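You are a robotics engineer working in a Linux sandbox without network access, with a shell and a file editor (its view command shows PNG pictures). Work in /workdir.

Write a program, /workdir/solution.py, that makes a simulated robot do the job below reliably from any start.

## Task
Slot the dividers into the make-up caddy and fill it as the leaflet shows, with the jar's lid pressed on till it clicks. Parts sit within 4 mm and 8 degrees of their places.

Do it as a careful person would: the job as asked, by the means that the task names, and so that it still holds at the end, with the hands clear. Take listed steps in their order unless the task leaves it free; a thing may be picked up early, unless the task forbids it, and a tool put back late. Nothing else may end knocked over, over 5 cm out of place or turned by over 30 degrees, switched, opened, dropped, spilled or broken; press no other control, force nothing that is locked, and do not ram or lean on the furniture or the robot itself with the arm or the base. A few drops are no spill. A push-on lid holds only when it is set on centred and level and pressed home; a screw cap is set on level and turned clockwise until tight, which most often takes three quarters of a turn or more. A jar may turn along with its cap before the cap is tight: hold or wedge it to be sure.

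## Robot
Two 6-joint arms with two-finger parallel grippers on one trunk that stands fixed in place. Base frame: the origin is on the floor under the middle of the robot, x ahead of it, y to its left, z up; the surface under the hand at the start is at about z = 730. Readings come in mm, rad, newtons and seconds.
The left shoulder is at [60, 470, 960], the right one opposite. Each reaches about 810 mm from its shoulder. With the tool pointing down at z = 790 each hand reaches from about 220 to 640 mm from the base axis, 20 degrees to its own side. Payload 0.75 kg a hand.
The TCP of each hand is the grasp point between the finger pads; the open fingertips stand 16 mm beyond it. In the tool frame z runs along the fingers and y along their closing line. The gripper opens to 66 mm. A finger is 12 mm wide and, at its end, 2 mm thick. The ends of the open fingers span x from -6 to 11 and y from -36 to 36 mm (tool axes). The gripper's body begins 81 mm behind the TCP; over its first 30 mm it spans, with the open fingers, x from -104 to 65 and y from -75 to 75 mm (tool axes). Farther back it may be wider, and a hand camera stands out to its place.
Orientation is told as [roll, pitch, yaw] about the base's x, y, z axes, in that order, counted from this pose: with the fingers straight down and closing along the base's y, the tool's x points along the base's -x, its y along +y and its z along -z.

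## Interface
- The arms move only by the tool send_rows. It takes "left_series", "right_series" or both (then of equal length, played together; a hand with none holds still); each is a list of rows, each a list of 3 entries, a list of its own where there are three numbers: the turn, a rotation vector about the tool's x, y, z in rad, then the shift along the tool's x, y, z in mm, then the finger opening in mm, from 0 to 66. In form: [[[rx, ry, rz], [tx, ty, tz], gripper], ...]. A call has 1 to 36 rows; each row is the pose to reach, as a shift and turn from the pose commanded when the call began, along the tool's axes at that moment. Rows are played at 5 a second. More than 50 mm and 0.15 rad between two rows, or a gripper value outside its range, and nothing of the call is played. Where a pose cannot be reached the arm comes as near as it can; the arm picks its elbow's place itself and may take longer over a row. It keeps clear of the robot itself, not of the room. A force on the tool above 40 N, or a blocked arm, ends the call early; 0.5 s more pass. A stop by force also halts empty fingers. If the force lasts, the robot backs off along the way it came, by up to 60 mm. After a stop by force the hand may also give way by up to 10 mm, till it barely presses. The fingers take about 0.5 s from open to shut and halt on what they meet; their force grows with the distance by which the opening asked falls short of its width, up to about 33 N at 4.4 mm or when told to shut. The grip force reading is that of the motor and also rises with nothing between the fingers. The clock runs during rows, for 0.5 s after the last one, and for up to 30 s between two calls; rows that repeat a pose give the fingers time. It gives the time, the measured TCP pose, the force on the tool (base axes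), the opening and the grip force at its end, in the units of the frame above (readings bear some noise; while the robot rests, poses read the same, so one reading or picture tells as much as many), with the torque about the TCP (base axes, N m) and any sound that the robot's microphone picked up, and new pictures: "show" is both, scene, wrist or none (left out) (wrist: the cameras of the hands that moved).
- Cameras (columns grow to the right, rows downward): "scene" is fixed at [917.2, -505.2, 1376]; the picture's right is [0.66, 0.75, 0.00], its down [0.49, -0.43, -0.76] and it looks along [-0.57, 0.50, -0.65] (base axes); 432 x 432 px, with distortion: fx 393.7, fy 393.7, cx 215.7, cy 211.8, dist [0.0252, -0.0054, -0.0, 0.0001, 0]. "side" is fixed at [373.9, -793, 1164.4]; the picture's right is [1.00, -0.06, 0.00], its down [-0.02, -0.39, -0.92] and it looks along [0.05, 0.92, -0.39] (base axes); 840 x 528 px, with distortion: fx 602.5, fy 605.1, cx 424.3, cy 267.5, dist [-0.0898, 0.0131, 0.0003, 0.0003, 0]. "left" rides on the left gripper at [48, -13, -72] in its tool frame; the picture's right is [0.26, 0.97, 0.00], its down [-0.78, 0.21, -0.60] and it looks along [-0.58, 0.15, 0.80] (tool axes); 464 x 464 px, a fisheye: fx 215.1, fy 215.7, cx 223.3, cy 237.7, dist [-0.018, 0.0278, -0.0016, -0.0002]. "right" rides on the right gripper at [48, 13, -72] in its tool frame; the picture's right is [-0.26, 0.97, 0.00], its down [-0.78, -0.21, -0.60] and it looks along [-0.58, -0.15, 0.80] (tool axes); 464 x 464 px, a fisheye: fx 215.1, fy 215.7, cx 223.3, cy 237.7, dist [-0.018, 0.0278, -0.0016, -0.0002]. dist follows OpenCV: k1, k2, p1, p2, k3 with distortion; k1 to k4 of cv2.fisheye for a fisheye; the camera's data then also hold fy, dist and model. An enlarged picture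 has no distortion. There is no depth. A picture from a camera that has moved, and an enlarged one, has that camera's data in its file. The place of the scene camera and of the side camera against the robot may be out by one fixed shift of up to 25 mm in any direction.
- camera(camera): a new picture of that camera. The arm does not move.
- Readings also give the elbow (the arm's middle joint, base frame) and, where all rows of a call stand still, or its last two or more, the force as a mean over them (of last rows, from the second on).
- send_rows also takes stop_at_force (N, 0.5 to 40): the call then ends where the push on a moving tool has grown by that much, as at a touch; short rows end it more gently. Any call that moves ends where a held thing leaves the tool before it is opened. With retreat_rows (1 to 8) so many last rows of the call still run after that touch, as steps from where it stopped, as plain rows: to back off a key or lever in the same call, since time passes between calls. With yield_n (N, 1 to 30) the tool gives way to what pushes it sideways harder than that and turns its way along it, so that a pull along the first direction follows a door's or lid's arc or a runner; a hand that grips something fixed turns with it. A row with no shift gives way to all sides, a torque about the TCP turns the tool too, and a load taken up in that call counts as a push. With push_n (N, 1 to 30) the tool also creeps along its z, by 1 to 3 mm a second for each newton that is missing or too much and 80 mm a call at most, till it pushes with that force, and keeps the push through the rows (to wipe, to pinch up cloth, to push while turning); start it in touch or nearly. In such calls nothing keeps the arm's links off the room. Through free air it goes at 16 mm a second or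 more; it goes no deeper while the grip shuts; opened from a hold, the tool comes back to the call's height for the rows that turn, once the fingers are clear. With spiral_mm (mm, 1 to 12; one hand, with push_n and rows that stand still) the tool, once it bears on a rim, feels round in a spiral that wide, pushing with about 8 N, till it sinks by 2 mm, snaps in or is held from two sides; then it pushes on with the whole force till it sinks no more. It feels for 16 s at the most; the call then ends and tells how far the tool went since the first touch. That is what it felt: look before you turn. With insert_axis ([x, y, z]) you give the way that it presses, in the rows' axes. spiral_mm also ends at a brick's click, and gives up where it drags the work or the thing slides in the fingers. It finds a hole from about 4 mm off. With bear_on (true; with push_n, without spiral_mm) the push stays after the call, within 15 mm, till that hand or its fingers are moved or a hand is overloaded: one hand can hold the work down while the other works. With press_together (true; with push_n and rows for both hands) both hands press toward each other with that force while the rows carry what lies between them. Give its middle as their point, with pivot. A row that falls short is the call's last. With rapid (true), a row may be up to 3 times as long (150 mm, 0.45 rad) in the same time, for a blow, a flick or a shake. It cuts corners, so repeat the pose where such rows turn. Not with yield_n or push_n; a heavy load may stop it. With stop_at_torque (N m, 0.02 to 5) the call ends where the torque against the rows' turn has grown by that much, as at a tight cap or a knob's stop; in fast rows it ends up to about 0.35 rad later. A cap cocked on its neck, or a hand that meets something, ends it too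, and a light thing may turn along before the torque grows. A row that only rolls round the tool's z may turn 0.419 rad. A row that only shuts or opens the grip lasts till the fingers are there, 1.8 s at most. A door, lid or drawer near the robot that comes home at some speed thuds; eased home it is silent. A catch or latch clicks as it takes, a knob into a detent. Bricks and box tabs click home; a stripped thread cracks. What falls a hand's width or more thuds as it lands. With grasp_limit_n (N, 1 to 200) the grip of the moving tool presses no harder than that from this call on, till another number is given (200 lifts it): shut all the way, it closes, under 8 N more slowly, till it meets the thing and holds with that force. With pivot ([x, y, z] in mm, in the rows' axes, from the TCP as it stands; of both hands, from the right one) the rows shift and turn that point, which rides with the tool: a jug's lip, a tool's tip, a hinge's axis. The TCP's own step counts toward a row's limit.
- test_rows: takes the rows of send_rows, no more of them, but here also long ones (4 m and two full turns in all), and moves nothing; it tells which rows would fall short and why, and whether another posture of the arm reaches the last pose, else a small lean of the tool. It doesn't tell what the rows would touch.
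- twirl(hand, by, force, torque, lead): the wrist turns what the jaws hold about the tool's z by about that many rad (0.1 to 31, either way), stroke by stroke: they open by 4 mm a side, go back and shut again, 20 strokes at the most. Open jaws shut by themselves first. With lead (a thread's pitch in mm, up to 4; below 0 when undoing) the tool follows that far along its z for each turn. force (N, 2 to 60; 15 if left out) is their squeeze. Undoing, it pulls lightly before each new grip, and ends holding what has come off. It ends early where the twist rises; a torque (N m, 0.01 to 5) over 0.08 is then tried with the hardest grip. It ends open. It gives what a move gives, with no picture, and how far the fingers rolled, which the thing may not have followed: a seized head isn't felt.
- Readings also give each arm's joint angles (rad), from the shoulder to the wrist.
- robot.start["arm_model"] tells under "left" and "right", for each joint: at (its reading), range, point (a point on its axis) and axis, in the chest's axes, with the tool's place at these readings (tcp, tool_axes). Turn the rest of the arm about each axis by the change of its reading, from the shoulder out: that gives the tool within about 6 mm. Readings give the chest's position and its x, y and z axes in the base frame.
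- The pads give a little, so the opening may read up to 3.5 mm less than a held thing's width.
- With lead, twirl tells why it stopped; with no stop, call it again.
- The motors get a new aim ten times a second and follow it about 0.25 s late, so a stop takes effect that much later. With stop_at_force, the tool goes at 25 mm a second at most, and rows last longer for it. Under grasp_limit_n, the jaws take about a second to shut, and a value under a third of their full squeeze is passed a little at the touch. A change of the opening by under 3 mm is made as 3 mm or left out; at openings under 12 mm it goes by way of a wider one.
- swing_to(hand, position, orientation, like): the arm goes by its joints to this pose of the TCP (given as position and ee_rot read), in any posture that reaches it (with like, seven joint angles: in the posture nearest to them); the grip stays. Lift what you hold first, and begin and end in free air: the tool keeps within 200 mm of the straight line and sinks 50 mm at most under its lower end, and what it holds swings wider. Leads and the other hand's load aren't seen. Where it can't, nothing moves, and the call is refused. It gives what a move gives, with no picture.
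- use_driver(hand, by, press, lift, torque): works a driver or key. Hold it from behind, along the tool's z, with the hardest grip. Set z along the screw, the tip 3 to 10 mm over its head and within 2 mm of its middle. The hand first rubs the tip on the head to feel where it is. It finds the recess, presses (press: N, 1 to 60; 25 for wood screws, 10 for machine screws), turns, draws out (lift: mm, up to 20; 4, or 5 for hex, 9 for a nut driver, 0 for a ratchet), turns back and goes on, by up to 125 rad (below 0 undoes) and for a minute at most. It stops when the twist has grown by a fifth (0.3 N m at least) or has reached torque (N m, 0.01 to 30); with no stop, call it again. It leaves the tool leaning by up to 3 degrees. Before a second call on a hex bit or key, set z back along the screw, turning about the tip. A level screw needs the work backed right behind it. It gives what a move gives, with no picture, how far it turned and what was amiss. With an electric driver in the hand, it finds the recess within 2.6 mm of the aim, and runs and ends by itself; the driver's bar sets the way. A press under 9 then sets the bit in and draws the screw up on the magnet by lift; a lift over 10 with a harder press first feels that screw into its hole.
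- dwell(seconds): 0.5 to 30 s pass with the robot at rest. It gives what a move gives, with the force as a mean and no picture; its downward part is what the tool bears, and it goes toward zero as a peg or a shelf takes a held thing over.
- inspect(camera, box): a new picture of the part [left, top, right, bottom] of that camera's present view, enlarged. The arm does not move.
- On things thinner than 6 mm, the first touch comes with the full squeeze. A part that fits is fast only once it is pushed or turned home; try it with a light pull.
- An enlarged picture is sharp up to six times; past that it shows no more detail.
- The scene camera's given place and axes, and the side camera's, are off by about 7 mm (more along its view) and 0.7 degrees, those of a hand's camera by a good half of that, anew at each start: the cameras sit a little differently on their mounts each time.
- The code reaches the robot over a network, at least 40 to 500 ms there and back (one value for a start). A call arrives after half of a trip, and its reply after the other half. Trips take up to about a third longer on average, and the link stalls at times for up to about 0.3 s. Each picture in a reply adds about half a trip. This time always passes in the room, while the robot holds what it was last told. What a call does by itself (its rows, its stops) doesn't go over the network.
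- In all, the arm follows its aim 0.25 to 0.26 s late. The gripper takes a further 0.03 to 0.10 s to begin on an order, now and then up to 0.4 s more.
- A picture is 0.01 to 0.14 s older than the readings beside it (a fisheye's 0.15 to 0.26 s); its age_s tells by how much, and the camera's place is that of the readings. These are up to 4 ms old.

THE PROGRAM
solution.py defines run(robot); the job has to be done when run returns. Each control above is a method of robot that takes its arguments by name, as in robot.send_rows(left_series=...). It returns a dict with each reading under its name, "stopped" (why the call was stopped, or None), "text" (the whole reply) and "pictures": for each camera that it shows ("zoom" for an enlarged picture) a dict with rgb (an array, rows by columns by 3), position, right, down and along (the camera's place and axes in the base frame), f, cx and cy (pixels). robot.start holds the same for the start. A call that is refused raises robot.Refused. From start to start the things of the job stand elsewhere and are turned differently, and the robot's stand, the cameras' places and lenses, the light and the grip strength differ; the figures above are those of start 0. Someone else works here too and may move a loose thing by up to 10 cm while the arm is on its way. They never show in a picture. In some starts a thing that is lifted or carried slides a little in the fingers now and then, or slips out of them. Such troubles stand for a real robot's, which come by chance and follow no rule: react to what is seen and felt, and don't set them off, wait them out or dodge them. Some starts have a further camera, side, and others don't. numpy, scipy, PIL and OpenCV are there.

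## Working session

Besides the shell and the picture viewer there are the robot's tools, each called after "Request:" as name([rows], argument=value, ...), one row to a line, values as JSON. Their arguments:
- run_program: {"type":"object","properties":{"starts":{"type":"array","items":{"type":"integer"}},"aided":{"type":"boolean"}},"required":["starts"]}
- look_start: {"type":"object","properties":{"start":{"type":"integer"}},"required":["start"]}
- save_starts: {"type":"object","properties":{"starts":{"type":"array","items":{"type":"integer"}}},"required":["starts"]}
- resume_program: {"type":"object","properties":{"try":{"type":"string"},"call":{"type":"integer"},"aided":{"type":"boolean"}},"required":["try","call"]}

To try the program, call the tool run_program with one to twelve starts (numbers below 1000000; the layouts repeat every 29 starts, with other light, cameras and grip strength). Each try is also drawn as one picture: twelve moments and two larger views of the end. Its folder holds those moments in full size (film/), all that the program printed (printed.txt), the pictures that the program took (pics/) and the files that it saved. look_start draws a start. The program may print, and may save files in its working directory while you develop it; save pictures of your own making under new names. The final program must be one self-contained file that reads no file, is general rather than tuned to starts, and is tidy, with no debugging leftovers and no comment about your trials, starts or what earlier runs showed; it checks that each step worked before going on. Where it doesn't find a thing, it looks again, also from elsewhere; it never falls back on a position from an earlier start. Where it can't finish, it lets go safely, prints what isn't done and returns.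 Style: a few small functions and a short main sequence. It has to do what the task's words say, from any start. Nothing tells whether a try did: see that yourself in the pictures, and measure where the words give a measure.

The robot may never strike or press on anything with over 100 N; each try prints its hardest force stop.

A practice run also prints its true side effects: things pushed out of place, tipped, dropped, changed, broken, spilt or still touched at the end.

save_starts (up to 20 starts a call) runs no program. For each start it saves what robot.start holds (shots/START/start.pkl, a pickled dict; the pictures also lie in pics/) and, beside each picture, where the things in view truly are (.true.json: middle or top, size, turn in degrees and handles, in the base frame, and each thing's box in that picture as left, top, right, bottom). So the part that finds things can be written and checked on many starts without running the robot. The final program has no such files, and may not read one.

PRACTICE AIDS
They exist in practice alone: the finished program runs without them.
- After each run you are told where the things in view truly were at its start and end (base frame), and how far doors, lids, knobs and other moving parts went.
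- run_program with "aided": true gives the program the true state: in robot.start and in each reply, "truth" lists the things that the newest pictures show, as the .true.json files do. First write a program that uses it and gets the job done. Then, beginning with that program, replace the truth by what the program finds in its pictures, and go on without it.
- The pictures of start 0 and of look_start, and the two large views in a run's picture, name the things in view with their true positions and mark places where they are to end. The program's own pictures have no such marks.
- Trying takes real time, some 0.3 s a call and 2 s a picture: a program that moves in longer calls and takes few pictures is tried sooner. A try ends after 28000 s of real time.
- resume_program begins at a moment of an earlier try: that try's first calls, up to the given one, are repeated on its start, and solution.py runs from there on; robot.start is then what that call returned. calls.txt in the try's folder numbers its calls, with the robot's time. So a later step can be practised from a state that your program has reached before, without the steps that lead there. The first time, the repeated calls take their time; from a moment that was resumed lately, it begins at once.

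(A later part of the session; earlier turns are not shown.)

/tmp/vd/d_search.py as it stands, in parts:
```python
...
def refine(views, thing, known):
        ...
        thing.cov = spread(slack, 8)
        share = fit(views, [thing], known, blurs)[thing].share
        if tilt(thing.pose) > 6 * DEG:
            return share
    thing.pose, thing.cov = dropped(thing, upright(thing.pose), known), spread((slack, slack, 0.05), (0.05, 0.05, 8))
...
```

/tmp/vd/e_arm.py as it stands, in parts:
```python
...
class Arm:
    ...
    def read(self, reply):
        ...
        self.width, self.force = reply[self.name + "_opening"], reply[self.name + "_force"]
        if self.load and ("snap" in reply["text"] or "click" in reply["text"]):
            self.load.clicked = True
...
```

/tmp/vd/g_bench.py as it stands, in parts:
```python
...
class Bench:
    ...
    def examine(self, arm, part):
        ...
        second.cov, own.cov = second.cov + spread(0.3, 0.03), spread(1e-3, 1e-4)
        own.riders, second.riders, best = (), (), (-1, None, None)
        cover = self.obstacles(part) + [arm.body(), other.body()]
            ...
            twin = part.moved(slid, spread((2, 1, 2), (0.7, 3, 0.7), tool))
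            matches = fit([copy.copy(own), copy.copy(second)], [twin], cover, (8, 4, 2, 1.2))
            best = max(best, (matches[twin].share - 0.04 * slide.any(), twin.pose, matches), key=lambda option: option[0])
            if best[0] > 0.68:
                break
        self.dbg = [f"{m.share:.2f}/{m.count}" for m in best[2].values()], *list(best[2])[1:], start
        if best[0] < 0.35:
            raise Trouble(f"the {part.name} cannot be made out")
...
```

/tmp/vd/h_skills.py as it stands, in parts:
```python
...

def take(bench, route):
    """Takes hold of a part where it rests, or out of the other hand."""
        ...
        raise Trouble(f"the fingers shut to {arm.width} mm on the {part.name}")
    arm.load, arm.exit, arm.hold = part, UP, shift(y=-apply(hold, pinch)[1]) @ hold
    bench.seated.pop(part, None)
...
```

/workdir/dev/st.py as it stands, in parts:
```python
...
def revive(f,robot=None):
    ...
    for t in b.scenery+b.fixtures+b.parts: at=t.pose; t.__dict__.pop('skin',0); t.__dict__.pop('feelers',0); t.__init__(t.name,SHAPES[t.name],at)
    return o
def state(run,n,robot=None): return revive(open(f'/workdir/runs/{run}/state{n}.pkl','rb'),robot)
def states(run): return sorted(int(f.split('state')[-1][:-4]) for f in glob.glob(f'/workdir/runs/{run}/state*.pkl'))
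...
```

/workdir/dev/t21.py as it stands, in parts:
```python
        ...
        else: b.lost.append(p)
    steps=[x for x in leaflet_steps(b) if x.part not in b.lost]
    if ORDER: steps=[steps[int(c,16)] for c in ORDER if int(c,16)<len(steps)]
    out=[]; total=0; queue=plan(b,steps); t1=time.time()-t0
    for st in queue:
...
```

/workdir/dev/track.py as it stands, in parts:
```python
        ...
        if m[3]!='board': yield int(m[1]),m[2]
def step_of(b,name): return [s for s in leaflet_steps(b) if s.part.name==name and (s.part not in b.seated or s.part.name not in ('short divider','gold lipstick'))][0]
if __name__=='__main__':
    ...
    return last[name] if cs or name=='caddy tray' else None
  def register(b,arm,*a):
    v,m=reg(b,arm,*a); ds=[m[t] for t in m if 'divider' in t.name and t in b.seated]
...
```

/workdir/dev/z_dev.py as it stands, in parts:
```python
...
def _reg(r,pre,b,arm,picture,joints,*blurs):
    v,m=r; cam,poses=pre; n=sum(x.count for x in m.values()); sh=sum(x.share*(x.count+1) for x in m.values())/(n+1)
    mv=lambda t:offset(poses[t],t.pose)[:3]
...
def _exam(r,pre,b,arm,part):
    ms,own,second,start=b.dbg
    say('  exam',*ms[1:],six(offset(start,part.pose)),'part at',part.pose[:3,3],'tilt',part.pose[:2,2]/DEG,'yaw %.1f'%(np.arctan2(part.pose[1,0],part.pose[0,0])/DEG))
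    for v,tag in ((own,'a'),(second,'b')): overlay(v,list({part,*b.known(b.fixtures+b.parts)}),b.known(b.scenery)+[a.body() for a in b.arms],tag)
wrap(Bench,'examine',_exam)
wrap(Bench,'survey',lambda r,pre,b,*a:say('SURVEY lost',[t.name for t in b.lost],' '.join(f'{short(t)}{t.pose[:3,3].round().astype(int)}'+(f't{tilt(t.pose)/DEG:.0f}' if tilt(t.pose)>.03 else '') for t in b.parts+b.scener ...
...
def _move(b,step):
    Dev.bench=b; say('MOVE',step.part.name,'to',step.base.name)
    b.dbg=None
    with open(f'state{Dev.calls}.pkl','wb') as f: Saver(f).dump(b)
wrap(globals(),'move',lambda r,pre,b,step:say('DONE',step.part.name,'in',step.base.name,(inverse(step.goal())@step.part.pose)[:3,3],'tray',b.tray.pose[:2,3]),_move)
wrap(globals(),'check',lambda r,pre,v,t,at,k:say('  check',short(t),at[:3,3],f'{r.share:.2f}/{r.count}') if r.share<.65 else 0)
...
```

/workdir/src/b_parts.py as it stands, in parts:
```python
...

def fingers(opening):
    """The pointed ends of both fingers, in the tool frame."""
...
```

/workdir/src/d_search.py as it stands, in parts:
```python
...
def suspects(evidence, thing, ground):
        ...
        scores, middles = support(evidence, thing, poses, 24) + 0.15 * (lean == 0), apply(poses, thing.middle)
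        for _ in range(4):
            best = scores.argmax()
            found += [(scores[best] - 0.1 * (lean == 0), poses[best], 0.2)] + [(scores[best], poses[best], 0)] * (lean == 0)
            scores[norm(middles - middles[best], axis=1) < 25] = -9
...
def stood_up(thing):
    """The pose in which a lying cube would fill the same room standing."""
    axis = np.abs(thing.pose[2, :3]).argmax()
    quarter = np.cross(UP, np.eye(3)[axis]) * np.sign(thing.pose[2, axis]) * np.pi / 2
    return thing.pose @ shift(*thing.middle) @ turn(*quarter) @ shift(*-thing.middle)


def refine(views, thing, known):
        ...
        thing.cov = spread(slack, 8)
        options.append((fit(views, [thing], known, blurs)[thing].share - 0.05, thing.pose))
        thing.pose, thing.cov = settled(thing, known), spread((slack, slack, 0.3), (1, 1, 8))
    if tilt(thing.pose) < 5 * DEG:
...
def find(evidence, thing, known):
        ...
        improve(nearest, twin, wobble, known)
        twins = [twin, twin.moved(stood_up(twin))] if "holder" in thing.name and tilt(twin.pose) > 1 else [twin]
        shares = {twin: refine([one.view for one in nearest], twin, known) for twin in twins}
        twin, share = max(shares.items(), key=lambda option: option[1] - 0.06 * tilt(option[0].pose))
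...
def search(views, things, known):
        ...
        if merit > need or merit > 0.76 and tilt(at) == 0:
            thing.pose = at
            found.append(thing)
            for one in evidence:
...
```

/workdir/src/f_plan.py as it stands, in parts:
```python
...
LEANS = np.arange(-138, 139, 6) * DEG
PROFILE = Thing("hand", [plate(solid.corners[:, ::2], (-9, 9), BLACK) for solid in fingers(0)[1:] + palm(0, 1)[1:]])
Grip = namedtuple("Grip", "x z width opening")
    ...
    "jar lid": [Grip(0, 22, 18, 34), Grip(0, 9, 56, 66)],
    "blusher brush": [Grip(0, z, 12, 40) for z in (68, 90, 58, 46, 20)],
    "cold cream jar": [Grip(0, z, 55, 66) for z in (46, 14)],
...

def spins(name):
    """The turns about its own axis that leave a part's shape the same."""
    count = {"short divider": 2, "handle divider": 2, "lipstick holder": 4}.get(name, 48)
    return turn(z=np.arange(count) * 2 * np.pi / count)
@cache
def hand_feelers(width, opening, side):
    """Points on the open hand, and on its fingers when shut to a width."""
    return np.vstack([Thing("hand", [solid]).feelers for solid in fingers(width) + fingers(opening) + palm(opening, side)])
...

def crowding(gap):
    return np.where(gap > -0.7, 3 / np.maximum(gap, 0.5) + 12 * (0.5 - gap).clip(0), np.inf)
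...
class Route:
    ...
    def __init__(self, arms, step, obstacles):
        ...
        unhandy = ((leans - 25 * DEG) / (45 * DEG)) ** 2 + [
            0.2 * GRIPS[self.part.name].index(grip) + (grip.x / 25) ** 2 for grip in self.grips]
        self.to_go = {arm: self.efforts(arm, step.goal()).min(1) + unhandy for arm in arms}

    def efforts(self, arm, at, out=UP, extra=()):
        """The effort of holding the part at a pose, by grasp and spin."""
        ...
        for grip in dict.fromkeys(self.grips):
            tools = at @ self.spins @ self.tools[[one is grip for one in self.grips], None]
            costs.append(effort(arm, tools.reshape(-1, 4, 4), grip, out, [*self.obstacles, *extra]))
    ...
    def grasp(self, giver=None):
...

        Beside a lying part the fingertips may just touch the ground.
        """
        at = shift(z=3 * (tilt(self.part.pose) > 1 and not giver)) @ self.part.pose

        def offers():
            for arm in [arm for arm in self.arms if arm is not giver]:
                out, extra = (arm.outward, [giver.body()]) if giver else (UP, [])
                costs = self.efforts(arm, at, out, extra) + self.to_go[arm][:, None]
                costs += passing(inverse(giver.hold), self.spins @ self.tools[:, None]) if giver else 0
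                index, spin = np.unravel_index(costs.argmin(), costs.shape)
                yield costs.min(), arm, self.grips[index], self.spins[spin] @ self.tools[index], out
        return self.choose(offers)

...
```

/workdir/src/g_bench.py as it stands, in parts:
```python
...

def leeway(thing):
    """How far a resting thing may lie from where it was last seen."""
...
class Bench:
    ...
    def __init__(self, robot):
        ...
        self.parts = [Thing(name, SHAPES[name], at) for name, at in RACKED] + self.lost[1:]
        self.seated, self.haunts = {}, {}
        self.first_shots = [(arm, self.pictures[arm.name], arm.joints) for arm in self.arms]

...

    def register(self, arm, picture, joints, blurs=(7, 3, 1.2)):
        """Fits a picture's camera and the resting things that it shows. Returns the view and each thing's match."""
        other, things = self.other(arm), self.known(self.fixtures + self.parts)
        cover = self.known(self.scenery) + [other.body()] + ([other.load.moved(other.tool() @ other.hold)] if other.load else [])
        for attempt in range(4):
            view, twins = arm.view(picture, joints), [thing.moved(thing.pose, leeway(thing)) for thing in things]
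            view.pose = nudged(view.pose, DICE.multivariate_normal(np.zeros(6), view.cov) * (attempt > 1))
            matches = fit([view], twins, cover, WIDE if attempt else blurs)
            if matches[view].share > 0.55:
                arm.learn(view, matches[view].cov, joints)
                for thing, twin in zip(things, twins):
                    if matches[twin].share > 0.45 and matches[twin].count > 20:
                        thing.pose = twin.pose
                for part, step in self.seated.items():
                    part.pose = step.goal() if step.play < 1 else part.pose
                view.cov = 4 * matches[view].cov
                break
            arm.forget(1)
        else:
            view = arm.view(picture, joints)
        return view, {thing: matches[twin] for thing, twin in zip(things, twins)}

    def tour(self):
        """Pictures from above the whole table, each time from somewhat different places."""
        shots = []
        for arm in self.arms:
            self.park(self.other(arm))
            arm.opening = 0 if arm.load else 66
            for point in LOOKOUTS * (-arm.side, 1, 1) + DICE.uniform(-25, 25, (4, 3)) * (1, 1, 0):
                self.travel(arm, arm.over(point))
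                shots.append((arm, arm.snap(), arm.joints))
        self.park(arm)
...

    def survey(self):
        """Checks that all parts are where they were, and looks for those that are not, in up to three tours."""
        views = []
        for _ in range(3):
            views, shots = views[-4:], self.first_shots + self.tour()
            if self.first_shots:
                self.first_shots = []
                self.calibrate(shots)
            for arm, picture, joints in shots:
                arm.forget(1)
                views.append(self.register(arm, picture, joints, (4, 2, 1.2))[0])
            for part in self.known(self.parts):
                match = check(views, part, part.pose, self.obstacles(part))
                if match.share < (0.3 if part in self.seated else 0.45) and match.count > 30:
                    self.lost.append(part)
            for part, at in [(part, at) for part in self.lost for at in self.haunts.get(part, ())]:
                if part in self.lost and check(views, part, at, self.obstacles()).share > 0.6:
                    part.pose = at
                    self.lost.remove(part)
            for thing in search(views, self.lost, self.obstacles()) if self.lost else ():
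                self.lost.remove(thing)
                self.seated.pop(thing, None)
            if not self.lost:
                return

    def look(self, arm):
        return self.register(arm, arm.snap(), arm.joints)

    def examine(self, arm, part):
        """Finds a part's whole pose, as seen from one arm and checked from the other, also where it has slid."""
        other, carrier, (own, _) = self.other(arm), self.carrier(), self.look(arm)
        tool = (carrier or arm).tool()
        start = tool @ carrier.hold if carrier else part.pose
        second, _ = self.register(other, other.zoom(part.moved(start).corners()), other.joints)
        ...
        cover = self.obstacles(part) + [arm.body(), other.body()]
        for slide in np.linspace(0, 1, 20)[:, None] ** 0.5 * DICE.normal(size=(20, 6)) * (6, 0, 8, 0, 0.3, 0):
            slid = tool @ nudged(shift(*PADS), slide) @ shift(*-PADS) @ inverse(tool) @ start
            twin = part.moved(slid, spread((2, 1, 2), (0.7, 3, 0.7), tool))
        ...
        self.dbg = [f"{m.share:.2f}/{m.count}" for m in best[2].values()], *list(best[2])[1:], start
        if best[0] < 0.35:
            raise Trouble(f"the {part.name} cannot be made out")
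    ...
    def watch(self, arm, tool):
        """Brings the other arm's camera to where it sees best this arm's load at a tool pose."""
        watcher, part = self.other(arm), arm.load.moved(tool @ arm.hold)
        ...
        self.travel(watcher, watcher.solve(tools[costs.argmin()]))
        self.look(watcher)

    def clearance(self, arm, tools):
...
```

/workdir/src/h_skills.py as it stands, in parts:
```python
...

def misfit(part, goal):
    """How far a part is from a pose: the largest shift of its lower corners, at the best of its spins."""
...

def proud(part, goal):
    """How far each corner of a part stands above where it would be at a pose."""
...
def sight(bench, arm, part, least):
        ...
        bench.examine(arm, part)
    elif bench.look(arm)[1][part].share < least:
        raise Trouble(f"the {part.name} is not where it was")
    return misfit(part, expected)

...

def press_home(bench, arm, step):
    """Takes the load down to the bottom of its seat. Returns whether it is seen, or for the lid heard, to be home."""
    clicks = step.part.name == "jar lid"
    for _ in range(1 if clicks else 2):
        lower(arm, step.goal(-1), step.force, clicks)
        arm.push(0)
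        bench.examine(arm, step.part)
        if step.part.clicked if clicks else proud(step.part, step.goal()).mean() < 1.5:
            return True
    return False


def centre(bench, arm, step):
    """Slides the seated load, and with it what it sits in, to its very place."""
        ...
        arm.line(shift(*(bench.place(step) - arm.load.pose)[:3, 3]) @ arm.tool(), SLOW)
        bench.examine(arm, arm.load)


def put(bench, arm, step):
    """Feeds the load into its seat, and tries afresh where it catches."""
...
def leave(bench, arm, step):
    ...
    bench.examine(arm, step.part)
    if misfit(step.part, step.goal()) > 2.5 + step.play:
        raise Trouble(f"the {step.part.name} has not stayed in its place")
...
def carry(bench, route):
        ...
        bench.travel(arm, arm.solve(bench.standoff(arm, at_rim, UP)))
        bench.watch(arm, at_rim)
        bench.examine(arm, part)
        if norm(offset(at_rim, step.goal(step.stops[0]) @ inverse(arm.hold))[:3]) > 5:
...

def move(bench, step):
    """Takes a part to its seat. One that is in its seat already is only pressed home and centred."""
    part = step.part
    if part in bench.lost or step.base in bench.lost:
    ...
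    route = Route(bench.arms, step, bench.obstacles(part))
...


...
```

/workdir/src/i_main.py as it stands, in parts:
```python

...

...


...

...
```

```bash
cd /workdir/dev; python - <<'EOF'
from sub import sub
sub('d_search.py',
'''    """The pose in which a lying cube would fill the same room standing."""
    axis = np.abs(thing.pose[2, :3]).argmax()
    quarter = np.cross(UP, np.eye(3)[axis]) * np.sign(thing.pose[2, axis]) * np.pi / 2
    return thing.pose @ shift(*thing.middle) @ turn(*quarter) @ shift(*-thing.middle)
''','''    """The pose in which a lying, stocky thing would fill much the same room standing."""
    x_up = max(thing.pose @ spins(thing.name), key=lambda at: at[2, 0])
    return x_up @ shift(*thing.middle) @ turn(y=np.pi / 2) @ shift(*-thing.middle)
''',
'''        twins = [twin, twin.moved(stood_up(twin))] if "holder" in thing.name and tilt(twin.pose) > 1 else [twin]
''','''        ambiguous = np.ptp(thing.high - thing.low) < 8 and tilt(twin.pose) > 1
        twins = [twin, twin.moved(stood_up(twin))] if ambiguous else [twin]
''',
'''        options.append((fit(views, [thing], known, blurs)[thing].share - 0.05, thing.pose))
''','''        share = fit(views, [thing], known, blurs)[thing].share
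        options.append((share - 0.02 * (1 + norm(dropped(thing, thing.pose, known) - thing.pose)), thing.pose))
''',
'''            thing.pose = at
''','''            thing.pose = max(at @ spins(thing.name), key=lambda spun: spun[0, 0])
''')
# spins moves to the kit
s=open('/workdir/src/f_plan.py').read(); a=s.index('def spins('); b=s.index('@cache\ndef hand_feelers'); sp=s[a:b]
open('/workdir/src/f_plan.py','w').write(s[:a]+s[b:])
sp=sp.replace('{"short divider"','{"leaflet": 1, "tray": 2, "short divider"').replace("a part's shape","a thing's shape")
sub('b_parts.py','def fingers(',sp+'def fingers(')
sub('f_plan.py',
'''    "blusher brush": [Grip''','''    "closed jar": [Grip(0, 74.5, 18, 34), Grip(0, 30, 54, 66)],
    "blusher brush": [Grip''',
'PROFILE = Thing','SWIVELS = np.arange(-18, 19, 6) * DEG\nPROFILE = Thing',
'''def crowding(gap):''','''def swivelled(tools, angle):
    """Tool poses, turned about the vertical through the pads."""
    return nudged(tools @ shift(*PADS), vector(0, 0, 0, 0, 0, angle)) @ shift(*-PADS)


def crowding(gap):''',
'''(grip.x / 25) ** 2 for grip in self.grips]
''','''(grip.x / 25) ** 2 for grip in self.grips]
        unhandy += DICE.uniform(0, self.part.setbacks, len(leans))
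''',
'at, out=UP, extra=()):','at, out=UP, extra=(), swivel=0):',
'tools = at @ self.spins @ self.tools[[one is grip for one in self.grips], None]','tools = swivelled(at @ self.spins @ self.tools[[one is grip for one in self.grips], None], swivel)',
'''        Beside a lying part the fingertips may just touch the ground.
        """
        at = shift(z=3 * (tilt(self.part.pose) > 1 and not giver)) @ self.part.pose

        def offers():
            for arm in [arm for arm in self.arms if arm is not giver]:
''','''        Beside a lying part the fingertips may just touch the ground, and a slim one may be taken askew.
        """
        at, lying = self.part.pose, tilt(self.part.pose) > 1 and not giver
        swivels = SWIVELS if lying and self.part.high[0] < 15 else [0]

        def offers():
            for arm, swivel in itertools.product([arm for arm in self.arms if arm is not giver], swivels):
''',
'costs = self.efforts(arm, at, out, extra) + self.to_go[arm][:, None]','costs = self.efforts(arm, shift(z=3 * lying) @ at, out, extra, swivel) + self.to_go[arm][:, None]',
'''                yield costs.min(), arm, self.grips[index], self.spins[spin] @ self.tools[index], out
''','''                tool = swivelled(at @ self.spins[spin] @ self.tools[index], swivel)
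                yield costs.min() + 30 * swivel ** 2, arm, self.grips[index], inverse(at) @ tool, out
''')
s=open('/workdir/src/g_bench.py').read()
a=s.index('    def register('); b=s.index('    def tour(')
s=s[:a]+'''    def register(self, arm, picture, joints, blurs=(7, 3, 1.2)):
        """Fits a picture's camera and the resting things that it shows. Returns the view and each thing's match.

        Where they fit badly, it tries again with the camera and the tray somewhat elsewhere.
        """
        other, things, options = self.other(arm), self.known(self.fixtures + self.parts), []
        cover = self.known(self.scenery) + [other.body()] + ([other.load.moved(other.tool() @ other.hold)] if other.load else [])
        for attempt in range(5):
            view, shove = arm.view(picture, joints), shift(*DICE.normal(0, 5, 2) * (attempt > 1))
            view.pose = nudged(view.pose, DICE.multivariate_normal(np.zeros(6), view.cov) * (attempt > 1))
            twins = [thing.moved(shove @ thing.pose if thing in (self.tray, *self.seated) else thing.pose, leeway(thing))
                     for thing in things]
            matches = dict(zip(things + [arm], fit([view], twins, cover, WIDE if attempt else blurs).values()))
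            options.append((matches[arm].share - 0.02 * bool(attempt), view, twins, matches))
            if matches[arm].share < 0.57:
                arm.forget(1)
            elif matches[self.tray].share > 0.65 or matches[self.tray].count < 80:
                break
        share, view, twins, matches = max(options, key=lambda option: option[0])
        if share < 0.55:
            return arm.view(picture, joints), matches
        arm.learn(view, matches[arm].cov, joints)
        view.cov = 4 * matches[arm].cov
        for thing, twin in zip(things, twins):
            if matches[thing].share > 0.45 and matches[thing].count > 20:
                thing.pose = twin.pose
        for part, step in self.seated.items():
            part.pose = step.goal() if step.play < 1 else part.pose
        return view, matches

'''+s[b:]
a=s.index('    def survey('); b=s.index('    def look(')
s=s[:a]+'''    def survey(self):
        """Checks that all things are where they were, and looks for those that are not, in up to three tours."""
        views, self.close_ups = self.close_ups, []
        for least in (0.6, 0.5, 0.35):
            views, shots = views[-4:], self.first_shots + self.tour()
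            if self.first_shots:
                self.first_shots = []
                self.calibrate(shots)
            for arm, picture, joints in shots:
                arm.forget(1)
                views.append(self.register(arm, picture, joints, (4, 2, 1.2))[0])
            for thing in self.known([self.tray] + self.parts):
                match = check(views, thing, thing.pose, self.obstacles(thing))
                if match.share < (0.3 if thing in self.seated else 0.45) and match.count > 30:
                    self.lost.append(thing)
                    self.haunts[thing] = [thing.pose]
            if self.recover(views, least):
                return

    def recover(self, views, least):
        """Looks for lost things, first where they used to be. Returns whether all are found."""
        for thing in list(self.lost):
            for at in [self.seated[thing].goal()] * 1 if thing in self.seated else self.haunts.get(thing, ()):
                if check(views, thing, at, self.obstacles()).share > least:
                    thing.pose = at
                    self.lost.remove(thing)
                    break
        for thing in search(views, self.lost, self.obstacles()) if self.lost else ():
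            self.lost.remove(thing)
            self.seated.pop(thing, None)
        return not self.lost

'''.replace(' * 1 if',' if')+s[b:]
open('/workdir/src/g_bench.py','w').write(s)
sub('g_bench.py',
'''        self.seated, self.haunts = {}, {}
''','''        self.steps, self.task = leaflet_steps(self.tray, self.parts), None
        self.seated, self.haunts, self.close_ups = {}, {}, []
''',
'''        for slide in np.linspace(0, 1, 20)[:, None] ** 0.5 * DICE.normal(size=(20, 6)) * (6, 0, 8, 0, 0.3, 0):
''','''        for size in np.linspace(0, 1, 20 if carrier else 1) ** 0.5:
            slide = DICE.normal(0, size, 6) * (6, 0, 8, 0, 0.3, 0)
''',
'if best[0] < 0.35:','if not part.passes(best[0], 0.35):',
'''    def register(''','''    def undone(self):
        """The steps whose part is not in its place. A part that bears others is judged, and slid, by way of them."""
        bases = [step.base for step in self.seated.values()]
        return [step for step in self.steps if self.seated.get(step.part) is not step or step.part in self.lost
                or step.part not in bases and misfit(step.part, self.place(step)) > 3.4]

    def close_jar(self, arm):
        """Makes one part, with one step, of the jar and the lid that has clicked onto it."""
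        lid, jar, seat = self.task[:3]
        arm.load, arm.hold = Thing("closed jar", SHAPES["closed jar"], jar.pose), arm.hold @ inverse(seat)
        self.task, self.haunts[arm.load] = self.seated.pop(jar)._replace(part=arm.load), [jar.pose]
        self.parts = [arm.load if part is jar else part for part in self.parts if part is not lid]
        self.steps = [self.task if step.part is jar else step for step in self.steps if step.part is not lid]

    def register(''',
'''def leeway(thing):''','''def leaflet_steps(tray, parts):
    first, second, handle, brush, toner, stand, lid, holder, jar, cream, cologne, *lipsticks = parts

    def groove(part, side):
        return Step(part, tray, shift(38 * side, 0, 6) @ turn(z=np.pi / 2), (26, 20, 10), 0.7, 12)

    def cell(part, column, row):
        return Step(part, tray, shift(76 * column, 35.5 * row, 6), (36, 28, 8), 1.2)

    return [groove(first, 1), groove(second, -1),
            Step(handle, tray, shift(z=6), (36, 30, 20, 12), 0.7, 12),
            cell(toner, 0, 1), cell(jar, 1, 1), cell(stand, -1, 1),
            Step(lid, jar, shift(z=52.5), (6,), 0.7, 45), Step(brush, stand, shift(z=14), (42, 36, 18), 0.8),
            cell(holder, -1, -1), cell(cream, 1, -1), cell(cologne, 0, -1)] + [
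        Step(lipstick, holder, shift(x, y, 26), (26, 20, 10), 0.6, 6) for lipstick, (x, y) in zip(lipsticks, WELLS)]


def misfit(part, goal):
    """How far a part is from a pose: the largest shift of its lower corners, at the best of its spins."""
    corners = part.moved(pose()).corners().clip(max=(999, 999, 50))
    if len(spins(part.name)) > 4:
        corners = corners * UP
    return norm(apply(part.pose, corners) - apply(goal @ spins(part.name), corners), axis=2).max(1).min()


def leeway(thing):''')
s=open('/workdir/src/h_skills.py').read(); a=s.index('def misfit('); b=s.index('def proud('); open('/workdir/src/h_skills.py','w').write(s[:a]+s[b:])
sub('h_skills.py',
'''    elif bench.look(arm)[1][part].share < least:
        raise Trouble(f"the {part.name} is not where it was")
''','''    else:
        view, matches = bench.look(arm)
        if matches[part].count > 20 and not part.passes(matches[part].share, least):
            bench.close_ups = [view]
            raise Trouble(f"the {part.name} is not where it was")
''',
'''def press_home(bench, arm, step):
    """Takes the load down to the bottom of its seat. Returns whether it is seen, or for the lid heard, to be home."""
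    clicks = step.part.name == "jar lid"
    for _ in range(1 if clicks else 2):
        lower(arm, step.goal(-1), step.force, clicks)
        arm.push(0)
        bench.examine(arm, step.part)
        if step.part.clicked if clicks else proud(step.part, step.goal()).mean() < 1.5:
            return True
    return False
''','''def press_home(bench, arm, step):
    """Takes the load down to the bottom of its seat. Returns whether it is seen, or for the lid heard, to be home."""
    clicks = step.part.name == "jar lid"
    for _ in range(2):
        lower(arm, step.goal(-1), step.force, clicks)
        arm.push(0)
        if clicks:
            return step.part.clicked
        bench.examine(arm, step.part)
        if proud(step.part, step.goal()).mean() < 1.5:
            return True
    return False
''',
'''    for _ in range(4):
        if misfit(arm.load, bench.place(step)) < max(1.6, step.play):
''','''    for _ in range(4):
        if "divider" in arm.load.name or misfit(arm.load, bench.place(step)) < max(1.6, step.play):
''',
'''        bench.examine(arm, arm.load)
''','''        bench.examine(arm, arm.load)
        if step.base in bench.seated:
            step.base.pose = shift(*(arm.load.pose - step.goal())[:2, 3]) @ step.base.pose
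''',
'> 2.5 + step.play:','> 6:',
'''        bench.watch(arm, at_rim)
''','''        base = bench.watch(arm, at_rim)[step.base]
        if base.count > 50 and not part.passes(base.share, 0.3):
            raise Trouble(f"the {step.base.name} is not where it was")
''',
'''    part = step.part
    if part in bench.lost or step.base in bench.lost:
        raise Trouble(f"the {part.name} or its place is not to be seen")
''','''    bench.task, part = step, step.part
    if part in bench.lost or step.base in bench.lost:
        raise Trouble(f"the {part.name} or its place is not to be seen")
''',
'''    centre(bench, bench.carrier(), step)
    leave(bench, bench.carrier(), step)
''','''    if part.clicked:
        bench.close_jar(bench.carrier())
        bench.examine(bench.carrier(), bench.task.part)
    centre(bench, bench.carrier(), bench.task)
    leave(bench, bench.carrier(), bench.task)
''',
'''        move(bench, step)
        if misfit''','''        move(bench, step)
        step = bench.task
        if misfit''',
'''        if arm.load and not arm.grips(66):
''','''        if arm.load and arm.load.clicked:
            bench.close_jar(arm)
        if arm.load and not arm.grips(66):
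''')
sub('g_bench.py','''best this arm's load at a tool pose."""''','''best this arm's load at a tool pose. Returns its matches."""''','        self.look(watcher)\n','        return self.look(watcher)[1]\n')
sub('e_arm.py','if self.load and ("snap"','if self.load and self.load.name == "jar lid" and ("snap"')
open('/workdir/src/i_main.py','w').write('''

# ---------------------------------------------------------------- the job

PASSES = 12


def plan(bench):
    things, steps = bench.obstacles(), bench.undone()
    in_sight = [step for step in steps if step.part in things and step.base in things]
    return clearing(bench.arms, things, bench.board, in_sight) + steps


def give_up(bench):
    """Puts back what a hand still holds, gets the hands clear, and tells what is not done."""
    with suppress(Trouble):
        take_stock(bench)
        if bench.carrier():
            part = bench.carrier().load
            move(bench, Step(part, bench.board, bench.haunts[part][0], (36, 28, 8)))
        for arm in bench.arms:
            bench.park(arm)
    print("Not done:", ", ".join(step.part.name for step in bench.undone()) or "the last check")


def run(robot):
    bench = Bench(robot)
    for _ in range(PASSES):
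        try:
            take_stock(bench)
            if not bench.undone():
                print("The caddy is complete.")
                return
            if bench.carrier():
                complete(bench, bench.task)
            for step in plan(bench):
                complete(bench, step)
        except Trouble as trouble:
            print("Setback:", trouble)
            bench.task.part.setbacks += 1
    give_up(bench)
''')
sub('g_bench.py','''        self.steps, self.task = leaflet_steps(self.tray, self.parts), None
        self.seated, self.haunts, self.close_ups = {}, {}, []
''','''        self.steps = leaflet_steps(self.tray, self.parts)
        self.task, self.seated, self.haunts, self.close_ups = self.steps[0], {}, {}, []
''')
sub('dev/t21.py','steps=[x for x in leaflet_steps(b) if x.part not in b.lost]','steps=b.steps=[x for x in b.steps if x.part not in b.lost]','plan(b,steps)','plan(b)')
sub('dev/track.py','leaflet_steps(b)','b.steps')
sub('dev/st.py','    return o\n','''    if not hasattr(b,'steps'): b.steps=[b.seated[s.part] if s.part in b.seated and b.seated[s.part].base is not b.board else s for s in leaflet_steps(b.tray,b.parts)]; b.close_ups=[]
    return o
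''')
EOF
cat fake.py | head -70; (python t21.py 3 5 7 10 12 13 18 & python t21.py 19 20 21 26 27 28; wait)
```

```text
"""kinematic stand-in for the robot with rendered pictures: python fake.py START"""
from world import *
import io
RESUME=''
exec(open('/workdir/dev/z_dev.py').read())
class Fake:
    class Refused(Exception): pass
    def __init__(s,n):
        s.Bi,s.fixed,s.parts=world(n); s.s0=truth.start(n); s.start=s.s0; s.t=0; s.rng=np.random.default_rng(n)
        s.arms={h:Arm(s,h,s.Bi) for h in ('left','right')}
        for a in s.arms.values(): a.errors[6:12]=s.rng.normal(0,.015,6); a.cmd=forward(a.command); a.width=66
        s.start=s.reply(); s.start['pictures']={'scene':s.s0['pictures']['scene'],**{h:s.render(h) for h in s.arms}}
    def reply(s):
        r=dict(stopped=None,text='',time_s=s.t,pictures={})
        for h,a in s.arms.items():
            T=a.shoulder@forward(a.joints); r[h+'_position']=T[:3,3]; r[h+'_ee_rot']=Rotation.from_matrix(T[:3,:3]*(-1,1,-1)).as_euler('xyz'); r[h+'_opening']=a.width; r[h+'_force']=[0,0,0]
            if a.load and a.load.name=='jar lid' and a.load.pose[2,3]<60 and abs(a.load.pose[0,3]-76)<9: r['text']='sound: a click'
        return r
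    def render(s,h,box=None):
        a=s.arms[h]; p=dict(s.s0['pictures'][h]); C=a.shoulder@forward(a.joints)@a.mount
        p.update(position=C[:3,3],right=C[:3,0],down=C[:3,1],along=C[:3,2])
        if box:
            r=View(p,pose(),None).rays(np.reshape(box,(2,2))*1.); u=r[:,:2]/r[:,2:]; f=464/np.ptp(u,axis=0).max(); p.update(f=f,fy=f,cx=-f*u[0,0],cy=-f*u[0,1],model='pin')
        v=View(p,a.tool()@a.mount,None); px=vector(*np.meshgrid(np.arange(464),np.arange(464)))
        d,c,_=v.expect(s.fixed+s.parts+[Thing('j',fingers(a.width)+palm(a.width,a.side)[:2],a.tool())]+[b.body() for b in s.arms.values() if b is not a],px)
        p['rgb']=cv2.GaussianBlur(c.reshape(464,464,3),(0,0),.7).clip(0,255).astype(np.uint8); return p
    def camera(s,camera): return dict(text='',pictures={camera:s.render(camera)})
    def inspect(s,camera,box): return dict(text='',pictures={'zoom':s.render(camera,box)})
    def send_rows(s,**kw):
        (k,rows),=kw.items(); a=s.arms[k.split('_')[0]]; C=a.cmd; assert len(rows)<=36
        for w,t,g in rows:
            T=C@pose(Rotation.from_rotvec(w).as_matrix(),t); o=offset(a.cmd,T); assert norm(o[:3])<=50 and norm(o[3:])<=.15,o; a.cmd=T
            q=backward(T); a.joints=np.clip(a.joints,q-lead(q,1),q-lead(q,-1))
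            if a.load and not all(b.load is a.load for b in s.arms.values()): a.load.pose=a.tool()@a.hold
            pts=apply(a.tool(),hand_feelers(round(a.width),round(a.width),a.side))
            if a.load: pts=np.vstack([pts,apply(a.load.pose,a.load.feelers)])
            for t in s.fixed+s.parts+[b.body() for b in s.arms.values() if b is not a]:
                if t is not a.load and not (a.load and (a.load.name,t.name) in (('gold lipstick','lipstick holder'),('blusher brush','brush stand'),('jar lid','cotton pad jar'))) and clearance(pts,[t])<-3.5: say('!!HIT',t.name,clearance(pts,[t]).round(1))
        if g==0 and not a.load:
            p=min(s.parts,key=lambda p:clearance(apply(a.tool(),PADS[None]),[p])); a.load=p; a.hold=inverse(a.tool())@p.pose
            z=apply(inverse(a.hold),PADS)[2]; a.width=min(GRIPS[p.name],key=lambda g:abs(g.z-z)).width-1
        elif g>0: a.load=None; a.width=g
        s.t+=.2*len(rows)+.7; return s.reply()
n=int(sys.argv[1]); os.makedirs(f'/tmp/fake{n}',exist_ok=True); os.chdir(f'/tmp/fake{n}'); time.sleep=lambda s:None
run(Fake(n),False)
19 20s sum 68 sta^l2:78(14) | han l2:-36(7)~r0:30(5) | hol l0:12(5)<4>
3 18s sum 43 ton r2:126(6)~l0:30(5)
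20 16s sum 46 ton r2:126(6)~l0:24(6)
5 18s sum 49 sho l1:-18(7)~r0:36(7) | gol r3:114(6)~l0:30(6)
7 13s sum 73 sho l1:-24(8)~r0:42(7) | sho l0:36(6) | han l1:24(7)~r0:66(7) | ton r1:120(9)~l0:54(8) | hol l0:66(8)<6> | gol r1:48(7)<5>
21 31s sum 78 ton^r2:102(6)~l0:30(6) | gol^r0:42 | gol^r0:42 | sho l1:-24(7)~r0:36(7) | sho l1:-30(8)~r0:36(7) | han l2:-30(6)~r0:36(6) | sta l2:48(7)<5> | hol l0:66(8)<5> | gol r1:18(7)_l0:36
10 22s sum 51 gol^l3:124(10)~r0:18(6)
26 18s sum 45 gol r3:96(7)~l0:18(6)
27 22s sum 42 gol l1:48(8)_l1:24
12 45s sum 68 gol^r3:125(9)~l0:18(5) | sho l1:-18(7)~r0:36(7) | han l2:-12(6)~r0:42(6) | hol l0:12(5)<4> | gol l3:120(11)~r1:12(11)_l1:24
13 21s sum 65 gol^r3:132(7)~l0:12(6) | gol^r0:42 | sho l1:-30(8)~r0:30(7) | sho l3:0(7)~r0:48(7) | han l2:-18(6)~r0:36(6) | hol l0:-18(8)<6>
28 26s sum 47 gol l1:114(11)~r3:-138(10)~l1:24(7)
18 19s sum 49 ton r2:120(6)~l0:30(6) | gol l3:108(7)~r0:36(6)
```

```bash
cd /workdir/dev; python - <<'EOF'
from sub import sub
sub('dev/z_dev.py',"v,m=r; cam,poses=pre;","v,m=r; m={t:x for t,x in m.items() if t is not arm}; cam,poses=pre;",
"""    ms,own,second,start=b.dbg
    say('  exam',*ms[1:],six""","""    (own,second),m=next(((a[0],r) for a,r in Dev.fits if a[1][0].pose is part.pose)); start=pre; ms=[f'{x.share:.2f}/{x.count}' for x in m.values()]
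    say('  exam',*ms[1:],six""",
"wrap(Bench,'examine',_exam)","""wrap(Bench,'examine',_exam,lambda b,arm,part:b.carrier().tool()@b.carrier().hold if b.carrier() else part.pose)
import collections; Dev.fits=collections.deque(maxlen=21); wrap(globals(),'fit',lambda r,pre,*a:Dev.fits.append((a,r)))""",
"    b.dbg=None\n","",
"say('DONE',step.part.name,'in',step.base.name,(inverse(step.goal())@step.part.pose)[:3,3]","say('DONE',b.task.part.name,'in',b.task.base.name,(inverse(b.task.goal())@b.task.part.pose)[:3,3]")
sub('g_bench.py','''        self.dbg = [f"{m.share:.2f}/{m.count}" for m in best[2].values()], *list(best[2])[1:], start
''','')
sub('dev/fake.py',"a.load.pose=a.tool()@a.hold\n","a.load.pose=a.tool()@a.hold\n")
EOF
(timeout 570 python fake.py 10 & timeout 570 python fake.py 18; wait); grep -h "TROUBLE\|DONE\|PLAN\|Error" /tmp/fake10/log.txt /tmp/fake18/log.txt | cut -c1-120
```

```text
 160, in carry
    take(bench, route)
    ~~~~^^^^^^^^^^^^^^
  File "/workdir/src/h_skills.py", line 58, in take
    part, giver, (arm, pinch) = route.part, bench.carrier(), reach(bench, route)
                                                             ~~~~~^^^^^^^^^^^^^^
  File "/workdir/src/h_skills.py", line 45, in reach
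    if sight(bench, arm, part, 0.4) < 6:
       ~~~~~^^^^^^^^^^^^^^^^^^^^^^^
  File "/workdir/src/h_skills.py", line 25, in sight
    bench.examine(arm, part)
    ~~~~~~~~~~~~~^^^^^^^^^^^
  File "<string>", line 28, in g
  File "<string>", line 48, in _exam
StopIteration

calls 32 t 62 cpu 42
 160, in carry
    take(bench, route)
    ~~~~^^^^^^^^^^^^^^
  File "/workdir/src/h_skills.py", line 58, in take
    part, giver, (arm, pinch) = route.part, bench.carrier(), reach(bench, route)
                                                             ~~~~~^^^^^^^^^^^^^^
  File "/workdir/src/h_skills.py", line 45, in reach
    if sight(bench, arm, part, 0.4) < 6:
       ~~~~~^^^^^^^^^^^^^^^^^^^^^^^
  File "/workdir/src/h_skills.py", line 25, in sight
    bench.examine(arm, part)
    ~~~~~~~~~~~~~^^^^^^^^^^^
  File "<string>", line 28, in g
  File "<string>", line 48, in _exam
StopIteration

calls 31 t 60 cpu 46
```

```bash
cd /workdir/dev; python - <<'EOF'
from sub import sub
sub('dev/fake.py',"RESUME=''\nexec(open('/workdir/dev/z_dev.py').read())","import lab; lab.RESUME=''\nexec(open('/workdir/dev/z_dev.py').read(),lab.__dict__); run,say=lab.run,lab.say",
"a.load.pose=a.tool()@a.hold\n","a.load.pose=a.tool()@a.hold\n            if a.load and a.load.name=='jar lid' and a.load.pose[2,3]<59.5 and abs(a.load.pose[0,3]-76)<9: next(p for p in s.parts if 'pad' in p.name).pose[:2,3]=a.load.pose[:2,3]\n",
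"            z=apply(inverse(a.hold),PADS)[2];","            c=shift(*PADS); a.hold=c@turn(*np.cross(a.hold[:3,2],unit(a.hold[:3,2]*(1,0,1))))@inverse(c)@a.hold\n            z=apply(inverse(a.hold),PADS)[2];")
sub('h_skills.py','''def take(bench, route):''','''def squared(hold, pinch):
    """A part's pose in the hand, once the fingers have centred a point of it and turned it flat against their pads."""
    point, axis = apply(hold, pinch), hold[:3, 2]
    return shift(*point * (1, 0, 1)) @ turn(*np.cross(axis, unit(axis * (1, 0, 1)))) @ shift(*-point) @ hold


def take(bench, route):''','shift(y=-apply(hold, pinch)[1]) @ hold','squared(hold, pinch)')
sub('g_bench.py','''(), (), (-1, None, None)''','''(), (), (-1, None)''','''            matches = fit([copy.copy(own), copy.copy(second)], [twin], cover, (8, 4, 2, 1.2))
            best = max(best, (matches[twin].share - 0.04 * slide.any(), twin.pose, matches), key''','''            share = fit([copy.copy(own), copy.copy(second)], [twin], cover, (8, 4, 2, 1.2))[twin].share
            best = max(best, (share - 0.04 * bool(size), twin.pose), key''')
EOF
(timeout 570 python fake.py 10 & timeout 570 python fake.py 18; wait); grep -h "TROUBLE\|DONE\|PLAN\|Error" /tmp/fake10/log.txt /tmp/fake18/log.txt | cut -c1-100
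```

```text
The caddy is complete.
calls 547 t 801 cpu 215
The caddy is complete.
calls 566 t 848 cpu 222
[19 35s c35] PLAN gold^ short short handl toner pad stand lid blush holde cream colog gold gold gold
[58 102s c48] DONE gold lipstick in board [-0.7  0.4  0. ] tray [-0. 45.]
[90 150s c56] DONE short divider in tray [-0.  -0.5 -0. ] tray [ 0.1 45. ]
[120 193s c65] DONE short divider in tray [-0.  -1.2 -0. ] tray [-0.1 44.9]
[154 238s c75] DONE handle divider in tray [ 0.1 -0.  -0. ] tray [-0.3 45. ]
[184 281s c84] DONE toner bottle in tray [ 0.1 -0.  -0. ] tray [-0.3 44.8]
[217 325s c96] DONE cotton pad jar in tray [-0.5  0.1  0. ] tray [-0.4 44.8]
[248 367s c107] DONE brush stand in tray [1.  0.5 0. ] tray [-0.9 44.7]
[272 405s c115] DONE closed jar in tray [-1.  -0.4 -0. ] tray [-0.8 45. ]
[303 455s c126] DONE blusher brush in brush stand [ 0.1 -0.2  0. ] tray [-0.3 44.8]
[333 498s c136] DONE lipstick holder in tray [ 1.2  0.  -0. ] tray [-0.8 45.2]
[364 544s c147] DONE cold cream jar in tray [-0.8  0.6  0. ] tray [-0.1 44.8]
[394 587s c159] DONE cologne bottle in tray [-0.7 -0.5  0. ] tray [ 0.1 44.8]
[428 632s c173] DONE gold lipstick in lipstick holder [-1.5 -1.5  0. ] tray [-0.6 44.6]
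[461 675s c185] DONE gold lipstick in lipstick holder [-1.9  1.1  0. ] tray [-0.6 45.6]
[494 719s c199] DONE gold lipstick in lipstick holder [-2.7 -1.1  0. ] tray [-0.9 44.7]
[524 758s c210] DONE gold lipstick in lipstick holder [-0.6  0.6  0. ] tray [-0.7 45.8]
[19 37s c37] PLAN gold^ short short handl toner pad stand lid blush holde cream colog gold gold gold
[56 97s c50] DONE gold lipstick in board [ 0.   0.2 -0. ] tray [ 0.  44.9]
[87 147s c58] DONE short divider in tray [-0.5 -0.4 -0. ] tray [-0.1 44.9]
[117 192s c66] DONE short divider in tray [-0.5 -0.1 -0. ] tray [-0.2 45. ]
[151 236s c75] DONE handle divider in tray [ 0.2 -0.4 -0. ] tray [-0.  45.1]
[194 307s c88] DONE toner bottle in tray [-0.3  0.3  0. ] tray [-0.8 44.9]
[233 349s c103] DONE cotton pad jar in tray [-0.2  0.2  0. ] tray [-0.2 44.8]
[263 390s c113] DONE brush stand in tray [0.4 0.5 0. ] tray [-0.2 44.4]
[288 432s c120] DONE closed jar in tray [-0.5 -0.4 -0. ] tray [-0.2 44.8]
[321 478s c132] DONE blusher brush in brush stand [ 2.  -0.2  0. ] tray [ 0.9 44.7]
[352 528s c142] DONE lipstick holder in tray [ 0.2 -0.5 -0. ] tray [ 0.7 44.8]
[382 574s c154] DONE cold cream jar in tray [0.2 0.4 0. ] tray [ 0.6 44.7]
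[412 617s c167] DONE cologne bottle in tray [-0.1 -0.5 -0. ] tray [ 1.7 44.6]
[446 662s c181] DONE gold lipstick in lipstick holder [ 1.6 -0.8  0. ] tray [ 0.7 44.4]
[477 709s c192] DONE gold lipstick in lipstick holder [0.1 1.  0. ] tray [ 0.3 44.9]
[511 756s c205] DONE gold lipstick in lipstick holder [-1.1  1.2  0. ] tray [-0.7 45.6]
[543 805s c217] DONE gold lipstick in lipstick holder [-0.2  0.3  0. ] tray [-0.7 45.3]
```

```bash
cd /workdir; dev/build.sh dev; rm -rf /tmp/src_r16; cp -r src /tmp/src_r16
```

```text
(no output)
```

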